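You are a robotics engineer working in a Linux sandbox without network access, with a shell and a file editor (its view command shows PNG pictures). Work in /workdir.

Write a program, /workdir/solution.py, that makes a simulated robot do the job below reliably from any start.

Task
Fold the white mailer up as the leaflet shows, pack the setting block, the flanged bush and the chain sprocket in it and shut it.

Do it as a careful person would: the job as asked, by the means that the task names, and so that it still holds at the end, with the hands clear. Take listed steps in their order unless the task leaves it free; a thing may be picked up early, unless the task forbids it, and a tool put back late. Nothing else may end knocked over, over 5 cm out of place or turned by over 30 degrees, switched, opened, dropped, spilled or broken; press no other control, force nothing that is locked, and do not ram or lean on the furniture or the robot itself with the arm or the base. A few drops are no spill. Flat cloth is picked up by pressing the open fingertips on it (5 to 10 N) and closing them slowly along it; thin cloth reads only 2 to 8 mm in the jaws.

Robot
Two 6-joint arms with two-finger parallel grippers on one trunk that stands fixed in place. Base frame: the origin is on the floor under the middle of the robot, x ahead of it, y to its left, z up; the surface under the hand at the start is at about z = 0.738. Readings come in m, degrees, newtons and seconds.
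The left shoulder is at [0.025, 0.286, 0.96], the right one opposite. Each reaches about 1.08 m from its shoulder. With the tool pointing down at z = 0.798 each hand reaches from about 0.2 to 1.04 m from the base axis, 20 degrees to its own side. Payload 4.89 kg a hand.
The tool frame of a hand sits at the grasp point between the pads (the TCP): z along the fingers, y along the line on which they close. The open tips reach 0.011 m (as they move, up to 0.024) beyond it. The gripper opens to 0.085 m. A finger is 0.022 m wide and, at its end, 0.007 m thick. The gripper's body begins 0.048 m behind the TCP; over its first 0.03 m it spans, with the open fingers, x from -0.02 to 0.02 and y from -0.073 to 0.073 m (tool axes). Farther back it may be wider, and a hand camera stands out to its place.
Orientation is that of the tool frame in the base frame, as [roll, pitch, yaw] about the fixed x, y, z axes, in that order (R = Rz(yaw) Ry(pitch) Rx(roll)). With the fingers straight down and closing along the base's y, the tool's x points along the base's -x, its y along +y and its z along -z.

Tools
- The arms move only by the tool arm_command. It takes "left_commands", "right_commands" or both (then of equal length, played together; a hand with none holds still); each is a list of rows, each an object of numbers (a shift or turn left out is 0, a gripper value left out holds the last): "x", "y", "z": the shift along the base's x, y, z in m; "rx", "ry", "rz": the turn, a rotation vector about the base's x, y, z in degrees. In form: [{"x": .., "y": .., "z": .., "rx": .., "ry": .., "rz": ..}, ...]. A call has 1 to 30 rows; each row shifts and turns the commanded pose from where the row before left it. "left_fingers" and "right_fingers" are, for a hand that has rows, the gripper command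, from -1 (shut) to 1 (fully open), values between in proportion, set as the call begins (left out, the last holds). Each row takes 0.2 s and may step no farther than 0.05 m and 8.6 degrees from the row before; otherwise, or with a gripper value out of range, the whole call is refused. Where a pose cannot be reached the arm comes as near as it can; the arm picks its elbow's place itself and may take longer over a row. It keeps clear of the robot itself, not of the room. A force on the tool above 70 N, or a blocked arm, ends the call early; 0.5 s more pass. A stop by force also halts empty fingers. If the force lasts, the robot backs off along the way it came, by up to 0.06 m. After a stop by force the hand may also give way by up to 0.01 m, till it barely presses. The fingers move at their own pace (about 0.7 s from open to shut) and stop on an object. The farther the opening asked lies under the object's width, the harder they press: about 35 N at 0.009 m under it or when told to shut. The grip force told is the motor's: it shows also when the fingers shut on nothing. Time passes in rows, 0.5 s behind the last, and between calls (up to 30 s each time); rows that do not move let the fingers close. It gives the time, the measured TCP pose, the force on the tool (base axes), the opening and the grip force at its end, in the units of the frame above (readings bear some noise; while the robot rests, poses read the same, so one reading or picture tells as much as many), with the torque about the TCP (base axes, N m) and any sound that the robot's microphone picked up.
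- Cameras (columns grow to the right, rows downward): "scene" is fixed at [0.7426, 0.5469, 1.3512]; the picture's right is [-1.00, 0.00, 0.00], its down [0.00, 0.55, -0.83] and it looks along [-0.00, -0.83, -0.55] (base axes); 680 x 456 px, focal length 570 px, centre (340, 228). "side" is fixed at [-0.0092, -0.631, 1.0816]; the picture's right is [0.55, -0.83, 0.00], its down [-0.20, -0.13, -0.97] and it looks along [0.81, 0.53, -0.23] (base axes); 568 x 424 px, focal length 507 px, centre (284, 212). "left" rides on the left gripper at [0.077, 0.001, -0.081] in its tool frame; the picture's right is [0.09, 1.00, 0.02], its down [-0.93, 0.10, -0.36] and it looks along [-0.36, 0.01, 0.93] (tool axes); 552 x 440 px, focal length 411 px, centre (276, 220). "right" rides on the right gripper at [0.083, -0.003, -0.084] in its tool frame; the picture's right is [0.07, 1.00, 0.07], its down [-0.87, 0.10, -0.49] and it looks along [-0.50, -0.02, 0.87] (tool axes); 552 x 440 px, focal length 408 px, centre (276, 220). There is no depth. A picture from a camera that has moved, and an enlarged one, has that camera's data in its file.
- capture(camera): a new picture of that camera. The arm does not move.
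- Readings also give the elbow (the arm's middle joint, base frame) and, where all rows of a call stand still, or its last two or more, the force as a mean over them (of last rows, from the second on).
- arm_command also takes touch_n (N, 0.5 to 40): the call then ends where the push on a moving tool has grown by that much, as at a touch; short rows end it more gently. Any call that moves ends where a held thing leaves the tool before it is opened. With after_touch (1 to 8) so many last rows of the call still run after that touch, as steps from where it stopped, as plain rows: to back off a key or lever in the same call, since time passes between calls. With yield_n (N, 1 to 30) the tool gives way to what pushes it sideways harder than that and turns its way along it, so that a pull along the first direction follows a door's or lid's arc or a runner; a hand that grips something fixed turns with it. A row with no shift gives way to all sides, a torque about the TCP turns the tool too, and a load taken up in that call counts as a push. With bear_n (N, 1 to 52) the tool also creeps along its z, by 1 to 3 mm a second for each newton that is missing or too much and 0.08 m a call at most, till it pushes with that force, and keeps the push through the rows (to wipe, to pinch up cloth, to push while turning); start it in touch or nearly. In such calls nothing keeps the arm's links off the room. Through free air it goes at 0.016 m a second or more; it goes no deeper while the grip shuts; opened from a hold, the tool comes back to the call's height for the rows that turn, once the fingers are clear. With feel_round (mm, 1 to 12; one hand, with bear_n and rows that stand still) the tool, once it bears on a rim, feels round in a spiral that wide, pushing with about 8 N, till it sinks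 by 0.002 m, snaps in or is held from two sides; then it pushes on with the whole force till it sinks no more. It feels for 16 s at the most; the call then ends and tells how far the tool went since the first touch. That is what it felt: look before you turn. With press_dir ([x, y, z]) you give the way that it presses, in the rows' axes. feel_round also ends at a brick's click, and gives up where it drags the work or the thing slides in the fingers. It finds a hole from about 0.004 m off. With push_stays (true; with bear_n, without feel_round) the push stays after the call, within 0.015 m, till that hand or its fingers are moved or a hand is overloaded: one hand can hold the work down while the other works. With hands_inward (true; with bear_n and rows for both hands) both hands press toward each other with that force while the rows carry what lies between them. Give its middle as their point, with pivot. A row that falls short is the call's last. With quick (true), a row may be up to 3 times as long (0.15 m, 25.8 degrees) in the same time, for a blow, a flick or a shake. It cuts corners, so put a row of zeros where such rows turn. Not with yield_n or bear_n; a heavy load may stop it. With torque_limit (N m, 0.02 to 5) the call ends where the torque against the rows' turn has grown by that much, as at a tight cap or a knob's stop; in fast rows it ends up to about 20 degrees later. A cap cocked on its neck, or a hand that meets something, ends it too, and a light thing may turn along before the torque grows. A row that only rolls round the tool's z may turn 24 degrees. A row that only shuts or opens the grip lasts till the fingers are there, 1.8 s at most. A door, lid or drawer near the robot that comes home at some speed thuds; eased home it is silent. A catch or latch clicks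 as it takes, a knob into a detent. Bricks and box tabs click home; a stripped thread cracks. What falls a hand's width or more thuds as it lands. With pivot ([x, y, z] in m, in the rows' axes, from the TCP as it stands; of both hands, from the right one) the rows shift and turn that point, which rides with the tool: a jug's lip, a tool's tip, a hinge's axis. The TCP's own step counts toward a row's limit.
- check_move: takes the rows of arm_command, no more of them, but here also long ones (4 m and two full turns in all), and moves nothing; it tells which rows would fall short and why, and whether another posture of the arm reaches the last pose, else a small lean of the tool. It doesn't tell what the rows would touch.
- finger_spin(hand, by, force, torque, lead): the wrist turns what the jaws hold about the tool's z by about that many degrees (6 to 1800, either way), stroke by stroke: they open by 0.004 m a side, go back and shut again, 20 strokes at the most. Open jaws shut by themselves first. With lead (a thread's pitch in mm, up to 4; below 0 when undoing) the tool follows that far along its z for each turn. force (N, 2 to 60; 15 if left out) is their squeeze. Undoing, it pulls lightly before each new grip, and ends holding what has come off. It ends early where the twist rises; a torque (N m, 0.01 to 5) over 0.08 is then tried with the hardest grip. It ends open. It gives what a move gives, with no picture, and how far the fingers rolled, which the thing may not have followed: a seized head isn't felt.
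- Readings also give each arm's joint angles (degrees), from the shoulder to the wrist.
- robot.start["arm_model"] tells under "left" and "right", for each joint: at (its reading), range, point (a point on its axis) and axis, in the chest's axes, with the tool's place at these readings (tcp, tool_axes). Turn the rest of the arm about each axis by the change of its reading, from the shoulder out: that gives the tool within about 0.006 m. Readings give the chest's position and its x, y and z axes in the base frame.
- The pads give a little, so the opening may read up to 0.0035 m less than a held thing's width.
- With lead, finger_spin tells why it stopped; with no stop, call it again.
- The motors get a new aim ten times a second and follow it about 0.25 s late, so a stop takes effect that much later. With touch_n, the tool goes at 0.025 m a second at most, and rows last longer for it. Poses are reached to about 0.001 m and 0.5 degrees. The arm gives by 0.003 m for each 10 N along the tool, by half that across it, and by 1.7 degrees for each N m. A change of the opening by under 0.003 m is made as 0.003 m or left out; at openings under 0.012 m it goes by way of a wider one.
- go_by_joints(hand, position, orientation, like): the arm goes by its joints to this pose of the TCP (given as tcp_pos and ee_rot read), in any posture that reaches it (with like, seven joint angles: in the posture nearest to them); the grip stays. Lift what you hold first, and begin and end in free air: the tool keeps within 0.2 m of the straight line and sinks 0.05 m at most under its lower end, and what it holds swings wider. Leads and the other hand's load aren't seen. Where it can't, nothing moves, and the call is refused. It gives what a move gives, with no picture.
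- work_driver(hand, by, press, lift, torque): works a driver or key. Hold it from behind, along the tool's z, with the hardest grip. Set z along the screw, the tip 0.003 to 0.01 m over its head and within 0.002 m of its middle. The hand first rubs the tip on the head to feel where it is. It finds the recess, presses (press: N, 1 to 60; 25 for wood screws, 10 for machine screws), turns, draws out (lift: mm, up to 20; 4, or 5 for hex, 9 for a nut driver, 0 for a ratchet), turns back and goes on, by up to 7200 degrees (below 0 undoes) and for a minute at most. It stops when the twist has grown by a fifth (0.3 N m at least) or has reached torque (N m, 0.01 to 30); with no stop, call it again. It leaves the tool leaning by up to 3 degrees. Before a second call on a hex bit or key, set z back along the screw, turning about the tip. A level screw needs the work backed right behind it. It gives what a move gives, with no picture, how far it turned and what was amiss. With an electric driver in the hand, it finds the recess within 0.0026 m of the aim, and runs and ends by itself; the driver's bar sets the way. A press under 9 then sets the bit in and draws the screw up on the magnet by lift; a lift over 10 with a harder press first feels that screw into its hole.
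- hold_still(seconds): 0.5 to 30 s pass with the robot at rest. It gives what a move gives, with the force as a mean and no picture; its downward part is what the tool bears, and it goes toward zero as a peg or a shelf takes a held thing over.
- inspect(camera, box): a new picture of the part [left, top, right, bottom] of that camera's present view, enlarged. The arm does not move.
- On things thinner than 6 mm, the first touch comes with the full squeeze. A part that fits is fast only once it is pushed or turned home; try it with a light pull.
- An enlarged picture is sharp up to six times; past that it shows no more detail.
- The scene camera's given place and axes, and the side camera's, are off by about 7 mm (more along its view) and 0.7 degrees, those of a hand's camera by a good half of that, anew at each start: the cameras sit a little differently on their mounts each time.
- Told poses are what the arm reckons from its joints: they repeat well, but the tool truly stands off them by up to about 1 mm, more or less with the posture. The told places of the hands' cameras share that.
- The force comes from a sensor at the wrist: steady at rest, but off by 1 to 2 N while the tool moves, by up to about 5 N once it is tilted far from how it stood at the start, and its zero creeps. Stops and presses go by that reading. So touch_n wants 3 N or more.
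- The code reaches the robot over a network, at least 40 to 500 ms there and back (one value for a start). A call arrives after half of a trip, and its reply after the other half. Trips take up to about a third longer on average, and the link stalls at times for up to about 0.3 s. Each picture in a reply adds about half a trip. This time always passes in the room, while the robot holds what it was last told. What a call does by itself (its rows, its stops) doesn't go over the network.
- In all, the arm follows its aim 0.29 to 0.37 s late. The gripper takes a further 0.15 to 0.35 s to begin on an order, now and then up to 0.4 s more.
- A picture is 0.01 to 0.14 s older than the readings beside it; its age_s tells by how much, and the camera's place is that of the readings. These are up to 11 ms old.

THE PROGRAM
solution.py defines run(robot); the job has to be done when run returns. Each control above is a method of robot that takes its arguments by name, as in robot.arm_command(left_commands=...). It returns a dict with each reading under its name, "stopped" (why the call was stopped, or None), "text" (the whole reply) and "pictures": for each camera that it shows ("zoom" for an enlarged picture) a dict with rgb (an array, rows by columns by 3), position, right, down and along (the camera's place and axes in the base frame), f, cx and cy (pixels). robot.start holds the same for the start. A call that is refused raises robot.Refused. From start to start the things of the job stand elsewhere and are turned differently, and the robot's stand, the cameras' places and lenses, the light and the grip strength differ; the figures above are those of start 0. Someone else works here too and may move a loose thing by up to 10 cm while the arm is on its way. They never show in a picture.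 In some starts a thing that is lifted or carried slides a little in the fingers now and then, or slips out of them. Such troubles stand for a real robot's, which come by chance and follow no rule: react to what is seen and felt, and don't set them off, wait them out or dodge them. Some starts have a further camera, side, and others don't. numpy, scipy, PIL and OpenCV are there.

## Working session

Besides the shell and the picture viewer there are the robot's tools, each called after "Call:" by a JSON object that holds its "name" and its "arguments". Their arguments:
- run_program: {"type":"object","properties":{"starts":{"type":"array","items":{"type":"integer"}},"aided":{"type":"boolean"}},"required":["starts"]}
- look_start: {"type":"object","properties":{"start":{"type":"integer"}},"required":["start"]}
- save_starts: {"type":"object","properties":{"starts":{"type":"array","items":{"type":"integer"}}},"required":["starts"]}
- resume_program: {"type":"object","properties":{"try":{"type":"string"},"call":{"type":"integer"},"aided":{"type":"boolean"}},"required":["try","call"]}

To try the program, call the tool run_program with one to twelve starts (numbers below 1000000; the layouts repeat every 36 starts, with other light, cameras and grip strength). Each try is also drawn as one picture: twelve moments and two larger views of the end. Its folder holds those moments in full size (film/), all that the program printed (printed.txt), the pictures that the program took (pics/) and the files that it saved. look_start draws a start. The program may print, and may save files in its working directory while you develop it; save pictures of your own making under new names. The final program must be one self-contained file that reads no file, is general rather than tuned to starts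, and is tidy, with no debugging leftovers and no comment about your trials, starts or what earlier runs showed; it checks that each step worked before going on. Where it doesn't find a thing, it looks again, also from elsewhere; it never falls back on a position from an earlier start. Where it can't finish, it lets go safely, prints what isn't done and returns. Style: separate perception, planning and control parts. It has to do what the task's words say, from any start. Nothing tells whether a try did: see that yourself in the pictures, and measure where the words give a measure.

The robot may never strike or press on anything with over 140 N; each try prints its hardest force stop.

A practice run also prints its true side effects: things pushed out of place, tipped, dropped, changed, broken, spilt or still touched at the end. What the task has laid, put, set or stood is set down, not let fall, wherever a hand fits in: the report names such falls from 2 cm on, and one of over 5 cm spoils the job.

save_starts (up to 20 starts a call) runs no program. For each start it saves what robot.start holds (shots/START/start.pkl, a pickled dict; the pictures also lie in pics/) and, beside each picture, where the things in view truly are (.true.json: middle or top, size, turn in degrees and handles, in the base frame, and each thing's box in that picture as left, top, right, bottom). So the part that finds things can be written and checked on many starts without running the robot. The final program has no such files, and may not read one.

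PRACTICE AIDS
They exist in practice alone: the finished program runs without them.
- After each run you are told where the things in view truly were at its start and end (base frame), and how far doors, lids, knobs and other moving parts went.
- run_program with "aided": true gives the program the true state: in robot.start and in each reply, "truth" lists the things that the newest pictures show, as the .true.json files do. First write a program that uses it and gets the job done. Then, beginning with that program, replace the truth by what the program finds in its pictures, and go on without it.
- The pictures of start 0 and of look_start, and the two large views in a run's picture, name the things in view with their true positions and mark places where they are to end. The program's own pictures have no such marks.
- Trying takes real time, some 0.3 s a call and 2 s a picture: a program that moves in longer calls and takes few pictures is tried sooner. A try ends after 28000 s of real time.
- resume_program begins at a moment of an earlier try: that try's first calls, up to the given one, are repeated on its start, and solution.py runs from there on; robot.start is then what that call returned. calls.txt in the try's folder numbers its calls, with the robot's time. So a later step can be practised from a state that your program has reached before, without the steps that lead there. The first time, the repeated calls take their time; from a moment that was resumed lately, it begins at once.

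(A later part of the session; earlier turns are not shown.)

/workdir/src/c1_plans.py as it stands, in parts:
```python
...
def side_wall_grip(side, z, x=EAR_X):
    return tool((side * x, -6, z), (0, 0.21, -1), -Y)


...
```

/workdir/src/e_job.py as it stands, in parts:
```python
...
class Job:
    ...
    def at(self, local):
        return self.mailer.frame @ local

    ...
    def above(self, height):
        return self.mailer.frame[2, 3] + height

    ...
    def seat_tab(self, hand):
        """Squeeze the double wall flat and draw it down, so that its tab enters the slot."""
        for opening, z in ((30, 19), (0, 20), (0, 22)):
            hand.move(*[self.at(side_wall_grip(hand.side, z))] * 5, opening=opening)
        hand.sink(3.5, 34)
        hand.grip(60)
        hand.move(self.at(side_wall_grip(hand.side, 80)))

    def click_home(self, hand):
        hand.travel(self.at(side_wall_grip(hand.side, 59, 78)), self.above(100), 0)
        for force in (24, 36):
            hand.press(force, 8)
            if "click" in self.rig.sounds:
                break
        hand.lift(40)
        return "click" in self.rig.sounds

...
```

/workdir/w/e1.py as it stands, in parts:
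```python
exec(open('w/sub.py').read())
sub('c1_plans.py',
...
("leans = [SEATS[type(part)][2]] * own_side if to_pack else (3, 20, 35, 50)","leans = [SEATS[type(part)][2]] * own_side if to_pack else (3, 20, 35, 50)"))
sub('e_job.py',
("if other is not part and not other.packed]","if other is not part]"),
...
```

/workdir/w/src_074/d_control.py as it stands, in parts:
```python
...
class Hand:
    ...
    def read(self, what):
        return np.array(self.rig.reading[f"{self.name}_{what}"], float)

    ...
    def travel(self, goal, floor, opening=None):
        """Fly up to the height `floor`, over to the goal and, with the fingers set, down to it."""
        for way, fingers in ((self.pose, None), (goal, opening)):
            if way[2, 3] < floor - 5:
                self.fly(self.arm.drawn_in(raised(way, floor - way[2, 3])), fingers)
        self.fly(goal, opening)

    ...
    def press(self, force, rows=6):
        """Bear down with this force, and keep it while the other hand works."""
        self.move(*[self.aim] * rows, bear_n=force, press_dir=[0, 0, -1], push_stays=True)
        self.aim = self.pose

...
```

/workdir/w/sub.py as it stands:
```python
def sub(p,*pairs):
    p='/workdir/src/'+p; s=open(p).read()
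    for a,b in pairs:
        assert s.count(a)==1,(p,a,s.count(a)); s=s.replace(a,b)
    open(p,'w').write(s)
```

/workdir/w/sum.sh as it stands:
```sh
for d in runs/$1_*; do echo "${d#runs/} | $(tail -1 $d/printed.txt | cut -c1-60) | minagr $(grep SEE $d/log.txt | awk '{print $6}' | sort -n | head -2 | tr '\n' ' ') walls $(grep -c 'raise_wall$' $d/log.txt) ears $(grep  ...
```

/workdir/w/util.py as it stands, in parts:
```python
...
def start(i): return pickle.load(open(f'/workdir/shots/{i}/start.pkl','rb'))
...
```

View /workdir/w/a.png

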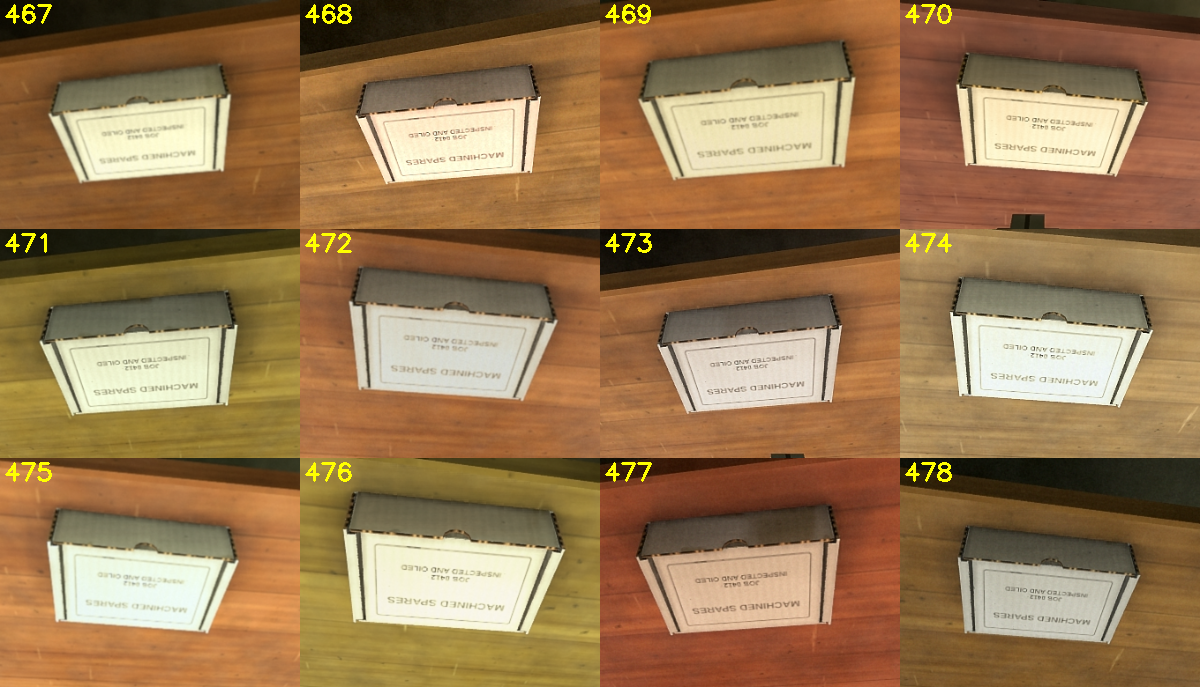

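```bash
cd /workdir; cat > solution.py <<'E'
def run(robot):
    def show(tag,s):
        T={}
        for c in ('scene',): T.update({t['name']:t for t in robot.capture(camera=c).get('truth') or []})
        print(tag,s.get('heard'),s['stopped'],s['left_tcp_pos'],s['left_force'],{k[18:]:round(t['now'],1) for k,t in T.items() if 'now' in t and 'left' in k and 'wall' in k})
    for f in (24,24,30,36,36,42):
        show(f,robot.arm_command(left_commands=[{}]*6,bear_n=f,press_dir=[0,0,-1],push_stays=True))
    show('up',robot.arm_command(left_commands=[{'z':.02}]*2))
    raise SystemExit('test only')
E
grep -h 'click_home bear' runs/07[24]*/log.txt runs/06[01]*/log.txt | python -c "
import sys,re,numpy as np
Z=[(float(re.search(r' [lr] \[(.*?)\]',l).group(1).split()[2]),'click' in l[30:].replace('click_home','')) for l in sys.stdin]
print(len(Z),sorted(z for z,c in Z if c),sorted(z for z,c in Z if not c))"; sh w/sum.sh '07[24]' | grep -o 'clicks [0-9]*' | sort | uniq -c
```

```text
72 [52.0, 52.1, 52.5, 52.6, 52.6, 52.6, 52.6, 52.7, 52.7, 52.7, 52.8, 52.8, 52.8, 52.8, 52.8, 52.8, 52.8, 52.9, 52.9, 53.0, 53.0, 53.0, 53.0, 53.0, 53.1, 53.1, 53.1, 53.2, 53.3, 53.4, 53.5, 53.7] [52.3, 52.4, 52.5, 52.6, 52.6, 52.7, 52.7, 52.7, 52.7, 52.8, 52.8, 52.8, 52.9, 52.9, 52.9, 52.9, 52.9, 53.0, 53.0, 53.0, 53.0, 53.0, 53.0, 53.0, 53.1, 53.1, 53.1, 53.1, 53.1, 53.1, 53.1, 53.1, 53.1, 53.2, 53.2, 53.3, 53.5, 53.7, 53.8, 53.9]
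     24 clicks 2
```

Call:
{"name": "resume_program", "arguments": {"try": "078_start482", "call": 297, "aided": true}}

```text
start 482: the program crashed; ended at 674 s after 14 calls; force stops 0; side effects: spares box right front ear is still touched; spares box right back ear is still touched; picture: runs/080_start482/film.png
truly, at the start (base frame, m): white mailer middle [0.803, -0.184, 0.742], turned 14.0 degrees; setting block middle [0.92, 0.071, 0.751], turned -37.0 degrees; white mailer inside top [0.802, -0.18, 0.744], turned 14.0 degrees; flanged bush middle [0.847, -0.301, 0.751], turned -150.0 degrees; chain sprocket middle [0.862, 0.209, 0.751], turned -18.0 degrees; white mailer left front ear middle [0.722, -0.281, 0.742], turned to -0.0 degrees (shut 90.0, open 0.0); white mailer left inner wall middle [0.645, -0.223, 0.742], turned to 0.0 degrees (shut 90.0, open 0.0); white mailer left wall top middle [0.671, -0.217, 0.742], turned to -0.0 degrees (shut 90.0, open 0.0); white mailer left outer wall middle [0.699, -0.21, 0.742], turned to -0.0 degrees (shut 90.0, open 0.0); white mailer front wall middle [0.822, -0.257, 0.742], turned to 0.0 degrees (shut 90.0, open 0.0); white mailer left back ear middle [0.686, -0.136, 0.742], turned to 0.0 degrees (shut 90.0, open 0.0); white mailer tuck flap middle [0.75, 0.031, 0.742], turned to -0.0 degrees (shut 90.0, open 0.0); white mailer right front ear middle [0.92, -0.232, 0.742], turned to -0.0 degrees (shut 90.0, open 0.0); white mailer left lid wing middle [0.68, -0.058, 0.742], turned to 0.0 degrees (shut 90.0, open 0.0); white mailer back wall middle [0.785, -0.11, 0.742], turned to -0.0 degrees (shut 90.0, open 0.0); white mailer right outer wall middle [0.908, -0.158, 0.742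], turned to -0.0 degrees (shut 90.0, open 0.0)
truly, at the end (base frame, m): white mailer middle [0.601, 0.004, 0.747], turned -87.0 degrees; setting block middle [0.929, 0.279, 0.751], turned -37.0 degrees; white mailer inside top [0.605, 0.004, 0.748], turned -87.0 degrees; flanged bush middle [0.881, -0.346, 0.751], turned -150.0 degrees; chain sprocket middle [0.862, 0.209, 0.751], turned -18.0 degrees; white mailer right front ear middle [0.576, -0.078, 0.769], turned to 89.3 degrees (shut 90.0, open 0.0); white mailer left wall top middle [0.595, 0.084, 0.795], turned to 93.5 degrees (shut 90.0, open 0.0); white mailer right outer wall middle [0.607, -0.104, 0.747], turned to 0.4 degrees (shut 90.0, open 0.0); white mailer right back ear middle [0.637, -0.074, 0.772], turned to 89.2 degrees (shut 90.0, open 0.0); white mailer left inner wall middle [0.596, 0.08, 0.771], turned to 85.6 degrees (shut 90.0, open 0.0); white mailer right wall top middle [0.609, -0.132, 0.747], turned to 0.0 degrees (shut 90.0, open 0.0); white mailer left outer wall middle [0.595, 0.087, 0.771], turned to 89.4 degrees (shut 90.0, open 0.0); white mailer left front ear middle [0.566, 0.082, 0.769], turned to 89.4 degrees (shut 90.0, open 0.0); white mailer left lid wing middle [0.654, 0.097, 0.847], turned to -0.1 degrees (shut 90.0, open 0.0); white mailer left back ear middle [0.627, 0.086, 0.772], turned to 89.4 degrees (shut 90.0, open 0.0); white mailer right inner wall middle [0.611, -0.159, 0.747], turned to 0.0 degrees (shut 90.0, open 0.0)
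truly, parts that move: white mailer left front ear turns from 90 (shut) to 0 (open) degrees: -0 at the start, -0 to 89.4 on the way, 89.4 at the end; white mailer left inner wall turns from 90 (shut) to 0 (open) degrees: 0 at the start, 0 to 98.2 on the way, 85.6 at the end; white mailer left wall top turns from 90 (shut) to 0 (open) degrees: -0 at the start, -0 to 94.5 on the way, 93.5 at the end; white mailer left outer wall turns from 90 (shut) to 0 (open) degrees: -0 at the start, -0 to 89.5 on the way, 89.4 at the end; white mailer front wall turns from 90 (shut) to 0 (open) degrees: 0 at the start, 0 to 0 on the way, 0 at the end; white mailer left back ear turns from 90 (shut) to 0 (open) degrees: 0 at the start, 0 to 89.9 on the way, 89.4 at the end; white mailer tuck flap turns from 90 (shut) to 0 (open) degrees: -0 at the start, -0 to -0 on the way, -0 at the end; white mailer right front ear turns from 90 (shut) to 0 (open) degrees: -0 at the start, -0 to 90.3 on the way, 89.3 at the end
24 None None [0.5884, 0.0783, 0.8175] [-2.1, -1.8, 24.0] {'wall top': 85.1, 'inner wall': 94.1, 'outer wall': 89.4}
24 None None [0.5883, 0.0784, 0.8171] [0.0, -0.7, 23.5] {'wall top': 88.3, 'inner wall': 90.9, 'outer wall': 89.4}
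30 None None [0.5875, 0.076, 0.8126] [-2.6, -7.6, 30.0] {'wall top': 90.5, 'inner wall': 88.7, 'outer wall': 89.4}
36 None None [0.5879, 0.0764, 0.8124] [-4.0, -6.9, 37.3] {'wall top': 92.3, 'inner wall': 86.9, 'outer wall': 89.3}
36 None None [0.588, 0.0765, 0.8124] [-2.0, -6.0, 36.9] {'wall top': 93.1, 'inner wall': 86.1, 'outer wall': 89.3}
42 None None [0.5883, 0.0764, 0.8122] [-2.9, -5.2, 41.4] {'wall top': 94.5, 'inner wall': 84.6, 'outer wall': 89.4}
up None None [0.5865, 0.0803, 0.8331] [-0.2, 0.7, 0.5] {'wall top': 93.5, 'inner wall': 85.6, 'outer wall': 89.4}
test only
```

```bash
cd /workdir; python - <<'E'
exec(open('w/sub.py').read())
sub('e_job.py',('''    def click_home(self, hand):
        hand.travel(self.at(side_wall_grip(hand.side, 59, 78)), self.above(100), 0)
        for force in (24, 36):
            hand.press(force, 8)
            if "click" in self.rig.sounds:
                break
''','''    def click_home(self, hand):
        """Press the rolled wall down, on past the click, till its tab is all the way in."""
        hand.travel(self.at(side_wall_grip(hand.side, 59, 78)), self.above(100), 0)
        hand.press(24, 8)
        hand.press(33, 20)
'''))
E
sh w/build.sh final
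python - <<'E'
for r in ('078_start480','078_start487','078_start489','070_start423'):
    L=[l.split() for l in open(f'/workdir/runs/{r}/calls.txt')]
    t=[float(l[1]) for l in L]; run=[]
    for i,l in enumerate(L):
        if l[3]=='arm_command': run.append(i)
        else:
            if len(run)>=14 and 500<t[i]<900 and t[run[0]]-t[run[0]-1]>3.3: print(r,run[0]+1,*[f'{t[k]-t[k-1]:.1f}' for k in run])
            run=[]
E
```

```text
078_start480 277 4.6 2.7 4.1 1.9 5.1 1.9 1.9 1.9 1.3 1.3 1.3 1.3 1.3 1.3 1.3 1.4 1.3 1.3 1.3 1.3 1.3 1.3 1.3 1.1 1.9 1.5 2.3
078_start480 322 4.5 2.7 4.1 2.2 5.1 1.9 1.9 1.9 1.3 1.3 1.3 1.3 1.3 1.3 1.3 1.3 1.3 1.3 1.3 1.3 1.3 1.3 1.3 1.3 1.3 1.1 2.2 1.5 2.3
078_start487 259 3.7 2.6 4.0 1.6 5.0 1.7 1.6 1.8 1.8 1.2 1.2 1.2 1.2 1.1 1.3 1.1 1.2 1.2 1.2 1.2 1.3 1.2 1.2 1.2 1.2 1.2 1.2 1.2 1.0 1.8 1.4 2.2
078_start487 309 4.4 2.6 4.0 1.8 5.0 1.8 1.8 1.8 1.2 1.2 1.2 1.2 1.2 1.2 1.2 1.2 1.1 1.3 1.2 1.2 0.9 1.8 1.4 2.6
078_start489 284 4.3 2.6 4.0 1.6 5.0 1.8 2.2 1.8 1.8 1.2 1.2 1.1 1.2 1.2 1.2 1.2 1.2 1.2 1.2 1.2 1.2 1.2 1.1 1.2 1.2 1.2 1.2 1.2 1.2 1.0 1.7 1.4 2.2
078_start489 335 3.7 2.6 4.0 1.8 5.0 1.8 1.8 1.8 1.2 1.1 1.2 1.2 1.2 1.2 1.2 1.2 1.2 1.2 1.1 1.2 1.2 1.2 1.2 1.2 1.0 1.8 1.4 2.2
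070_start423 274 4.3 2.5 4.0 1.5 4.9 1.7 1.7 1.8 1.1 1.1 1.1 1.1 1.1 1.1 1.2 1.1 1.1 1.1 1.1 1.1 1.2 1.1 1.1 1.1 0.9 1.5 1.4 2.1
070_start423 320 4.2 2.6 3.9 1.5 4.9 1.7 1.7 1.7 1.2 1.1 1.1 1.1 1.1 1.2 1.2 1.1 1.1 1.1 1.1 1.1 1.1 1.2 0.9 2.1 1.3 2.5
```

```bash
cd /workdir; cat > solution.py <<'E'
def run(robot):
    h='left' if robot.start['left_gripper_width']>.02 else 'right'
    def show(tag,s):
        T={t['name']:t for t in robot.capture(camera='scene').get('truth') or []}
        T.update({t['name']:t for t in robot.capture(camera=h).get('truth') or []})
        print(tag,s.get('heard'),s['stopped'],s[h+'_tcp_pos'][2],s[h+'_force'],s[h+'_gripper_width'],s[h+'_grip_force'],[round(T[k]['now'],1) for k in (f'white mailer {h} '+n for n in ('outer wall','wall top','inner wall')) if k in T])
    show('start',robot.start)
    for op,dz in ((6,1),(6,2),(0,0),(0,-3),(0,-3)):
        show((op,dz),robot.arm_command(**{h+'_commands':[{'z':dz/1000}]+[{}]*4,h+'_fingers':op/42.5-1}))
    raise SystemExit('test only')
E
cp solution.py w/gentle.py
```

```text
(no output)
```

Call:
{"name": "resume_program", "arguments": {"try": "078_start489", "call": 289, "aided": true}}

```text
start 489: the program crashed; ended at 679 s after 17 calls; force stops 0; side effects: spares box left front ear is still touched; spares box left back ear is still touched; spares box right side is still touched; spares box right inner is still touched; picture: runs/081_start489/film.png
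truly, at the start (base frame, m): white mailer middle [0.744, 0.07, 0.738], turned 17.0 degrees; setting block middle [0.756, -0.153, 0.745], turned -40.0 degrees; white mailer inside top [0.743, 0.074, 0.739], turned 17.0 degrees; flanged bush middle [0.815, 0.409, 0.746], turned -9.0 degrees; chain sprocket middle [0.753, 0.356, 0.745], turned 132.0 degrees; white mailer tuck flap middle [0.681, 0.282, 0.738], turned to -0.0 degrees (shut 90.0, open 0.0); white mailer lid middle [0.701, 0.214, 0.738], turned to -0.0 degrees (shut 90.0, open 0.0); white mailer right lid wing middle [0.787, 0.24, 0.738], turned to 0.0 degrees (shut 90.0, open 0.0); white mailer left inner wall middle [0.588, 0.023, 0.738], turned to -0.0 degrees (shut 90.0, open 0.0); white mailer left lid wing middle [0.615, 0.189, 0.738], turned to 0.0 degrees (shut 90.0, open 0.0); white mailer left front ear middle [0.668, -0.031, 0.738], turned to -0.0 degrees (shut 90.0, open 0.0); white mailer left wall top middle [0.614, 0.031, 0.738], turned to -0.0 degrees (shut 90.0, open 0.0); white mailer left outer wall middle [0.641, 0.039, 0.738], turned to -0.0 degrees (shut 90.0, open 0.0); white mailer back wall middle [0.723, 0.143, 0.738], turned to -0.0 degrees (shut 90.0, open 0.0); white mailer right back ear middle [0.821, 0.17, 0.738], turned to 0.0 degrees (shut 90.0, open 0.0); white mailer left back ear middle [0.625, 0.112, 0.738], turned to 0.0 degrees (shut 90.0, open 0.0)
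truly, at the end (base frame, m): white mailer middle [0.6, 0.001, 0.738], turned -95.0 degrees; setting block middle [0.79, -0.274, 0.745], turned -70.0 degrees; white mailer inside top [0.604, 0.001, 0.74], turned -95.0 degrees; flanged bush middle [0.815, 0.409, 0.746], turned -9.0 degrees; chain sprocket middle [0.753, 0.356, 0.745], turned 132.0 degrees; white mailer right wall top middle [0.592, -0.079, 0.788], turned to 77.7 degrees (shut 90.0, open 0.0); white mailer right inner wall middle [0.593, -0.076, 0.765], turned to 102.8 degrees (shut 90.0, open 0.0); white mailer right outer wall middle [0.592, -0.082, 0.763], turned to 90.0 degrees (shut 90.0, open 0.0); white mailer left front ear middle [0.576, 0.083, 0.762], turned to 90.9 degrees (shut 90.0, open 0.0); white mailer right front ear middle [0.563, -0.076, 0.761], turned to 89.5 degrees (shut 90.0, open 0.0); white mailer left back ear middle [0.637, 0.078, 0.764], turned to 90.8 degrees (shut 90.0, open 0.0); white mailer right back ear middle [0.624, -0.081, 0.764], turned to 89.5 degrees (shut 90.0, open 0.0); white mailer left outer wall middle [0.609, 0.109, 0.739], turned to -0.1 degrees (shut 90.0, open 0.0); white mailer left wall top middle [0.611, 0.136, 0.739], turned to 0.7 degrees (shut 90.0, open 0.0); white mailer right lid wing middle [0.649, -0.093, 0.84], turned to -0.3 degrees (shut 90.0, open 0.0); white mailer left inner wall middle [0.613, 0.163, 0.739], turned to 0.4 degrees (shut 90.0, open 0.0)
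truly, parts that move: white mailer tuck flap turns from 90 (shut) to 0 (open) degrees: -0 at the start, -0 to -0 on the way, 0 at the end; white mailer lid turns from 90 (shut) to 0 (open) degrees: -0 at the start, -0.3 to 1.2 on the way, -0.2 at the end; white mailer right lid wing turns from 90 (shut) to 0 (open) degrees: 0 at the start, -3.4 to 0 on the way, -0.3 at the end; white mailer left inner wall turns from 90 (shut) to 0 (open) degrees: -0 at the start, -0 to 0.4 on the way, 0.4 at the end; white mailer left lid wing turns from 90 (shut) to 0 (open) degrees: 0 at the start, 0 to 0.1 on the way, 0.1 at the end; white mailer left front ear turns from 90 (shut) to 0 (open) degrees: -0 at the start, -5.9 to 172 on the way, 90.9 at the end; white mailer left wall top turns from 90 (shut) to 0 (open) degrees: -0 at the start, -0 to 0.7 on the way, 0.7 at the end; white mailer left outer wall turns from 90 (shut) to 0 (open) degrees: -0 at the start, -0.6 to 1 on the way, -0.1 at the end
start None None 0.779 [-1.2, 1.8, 1.6] 0.03 1.3 [88.6, 95.9, 60.8]
(6, 1) None None 0.7804 [-2.5, -2.4, 4.1] 0.0096 23.6 [90.1, 71.9, 108.2]
(6, 2) None None 0.7803 [1.5, -2.6, -0.5] 0.0096 13.7 [89.7, 77.4, 103.0]
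(0, 0) None None 0.7803 [1.9, -2.4, -0.6] 0.0096 35.5 [89.7, 77.5, 102.9]
(0, -3) None None 0.7781 [2.2, -1.9, 0.3] 0.0096 35.7 [90.0, 77.6, 102.8]
(0, -3) None None 0.7778 [2.1, -1.2, 4.4] 0.0096 35.9 [90.0, 77.7, 102.8]
test only
```

```bash
cd /workdir; python - <<'E'
exec(open('w/sub.py').read())
sub('e_job.py',('''        for opening, z in ((30, 19), (0, 20), (0, 22)):''','''        for opening, z in ((30, 19), (6, 20), (6, 22), (0, 22)):'''),
('''"""Squeeze the double wall flat and draw it down, so that its tab enters the slot."""''','''"""Squeeze the double wall flat, gently at first, and draw its tab down into the slot."""'''))
E
sh w/build.sh final; awk 'length>100' solution.py; diff solution.py w/solution_078.py; cp solution.py w/solution_082.py; rm -rf w/src_082; cp -r src w/src_082
```

```text
1840,1841c1840,1841
<         """Squeeze the double wall flat, gently at first, and draw its tab down into the slot."""
<         for opening, z in ((30, 19), (6, 20), (6, 22), (0, 22)):
---
>         """Squeeze the double wall flat and draw it down, so that its tab enters the slot."""
>         for opening, z in ((30, 19), (0, 20), (0, 22)):
1848d1847
<         """Press the rolled wall down, on past the click, till its tab is all the way in."""
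1850,1851c1849,1852
<         hand.press(24, 8)
<         hand.press(33, 20)
---
>         for force in (24, 36):
>             hand.press(force, 8)
>             if "click" in self.rig.sounds:
>                 break
```

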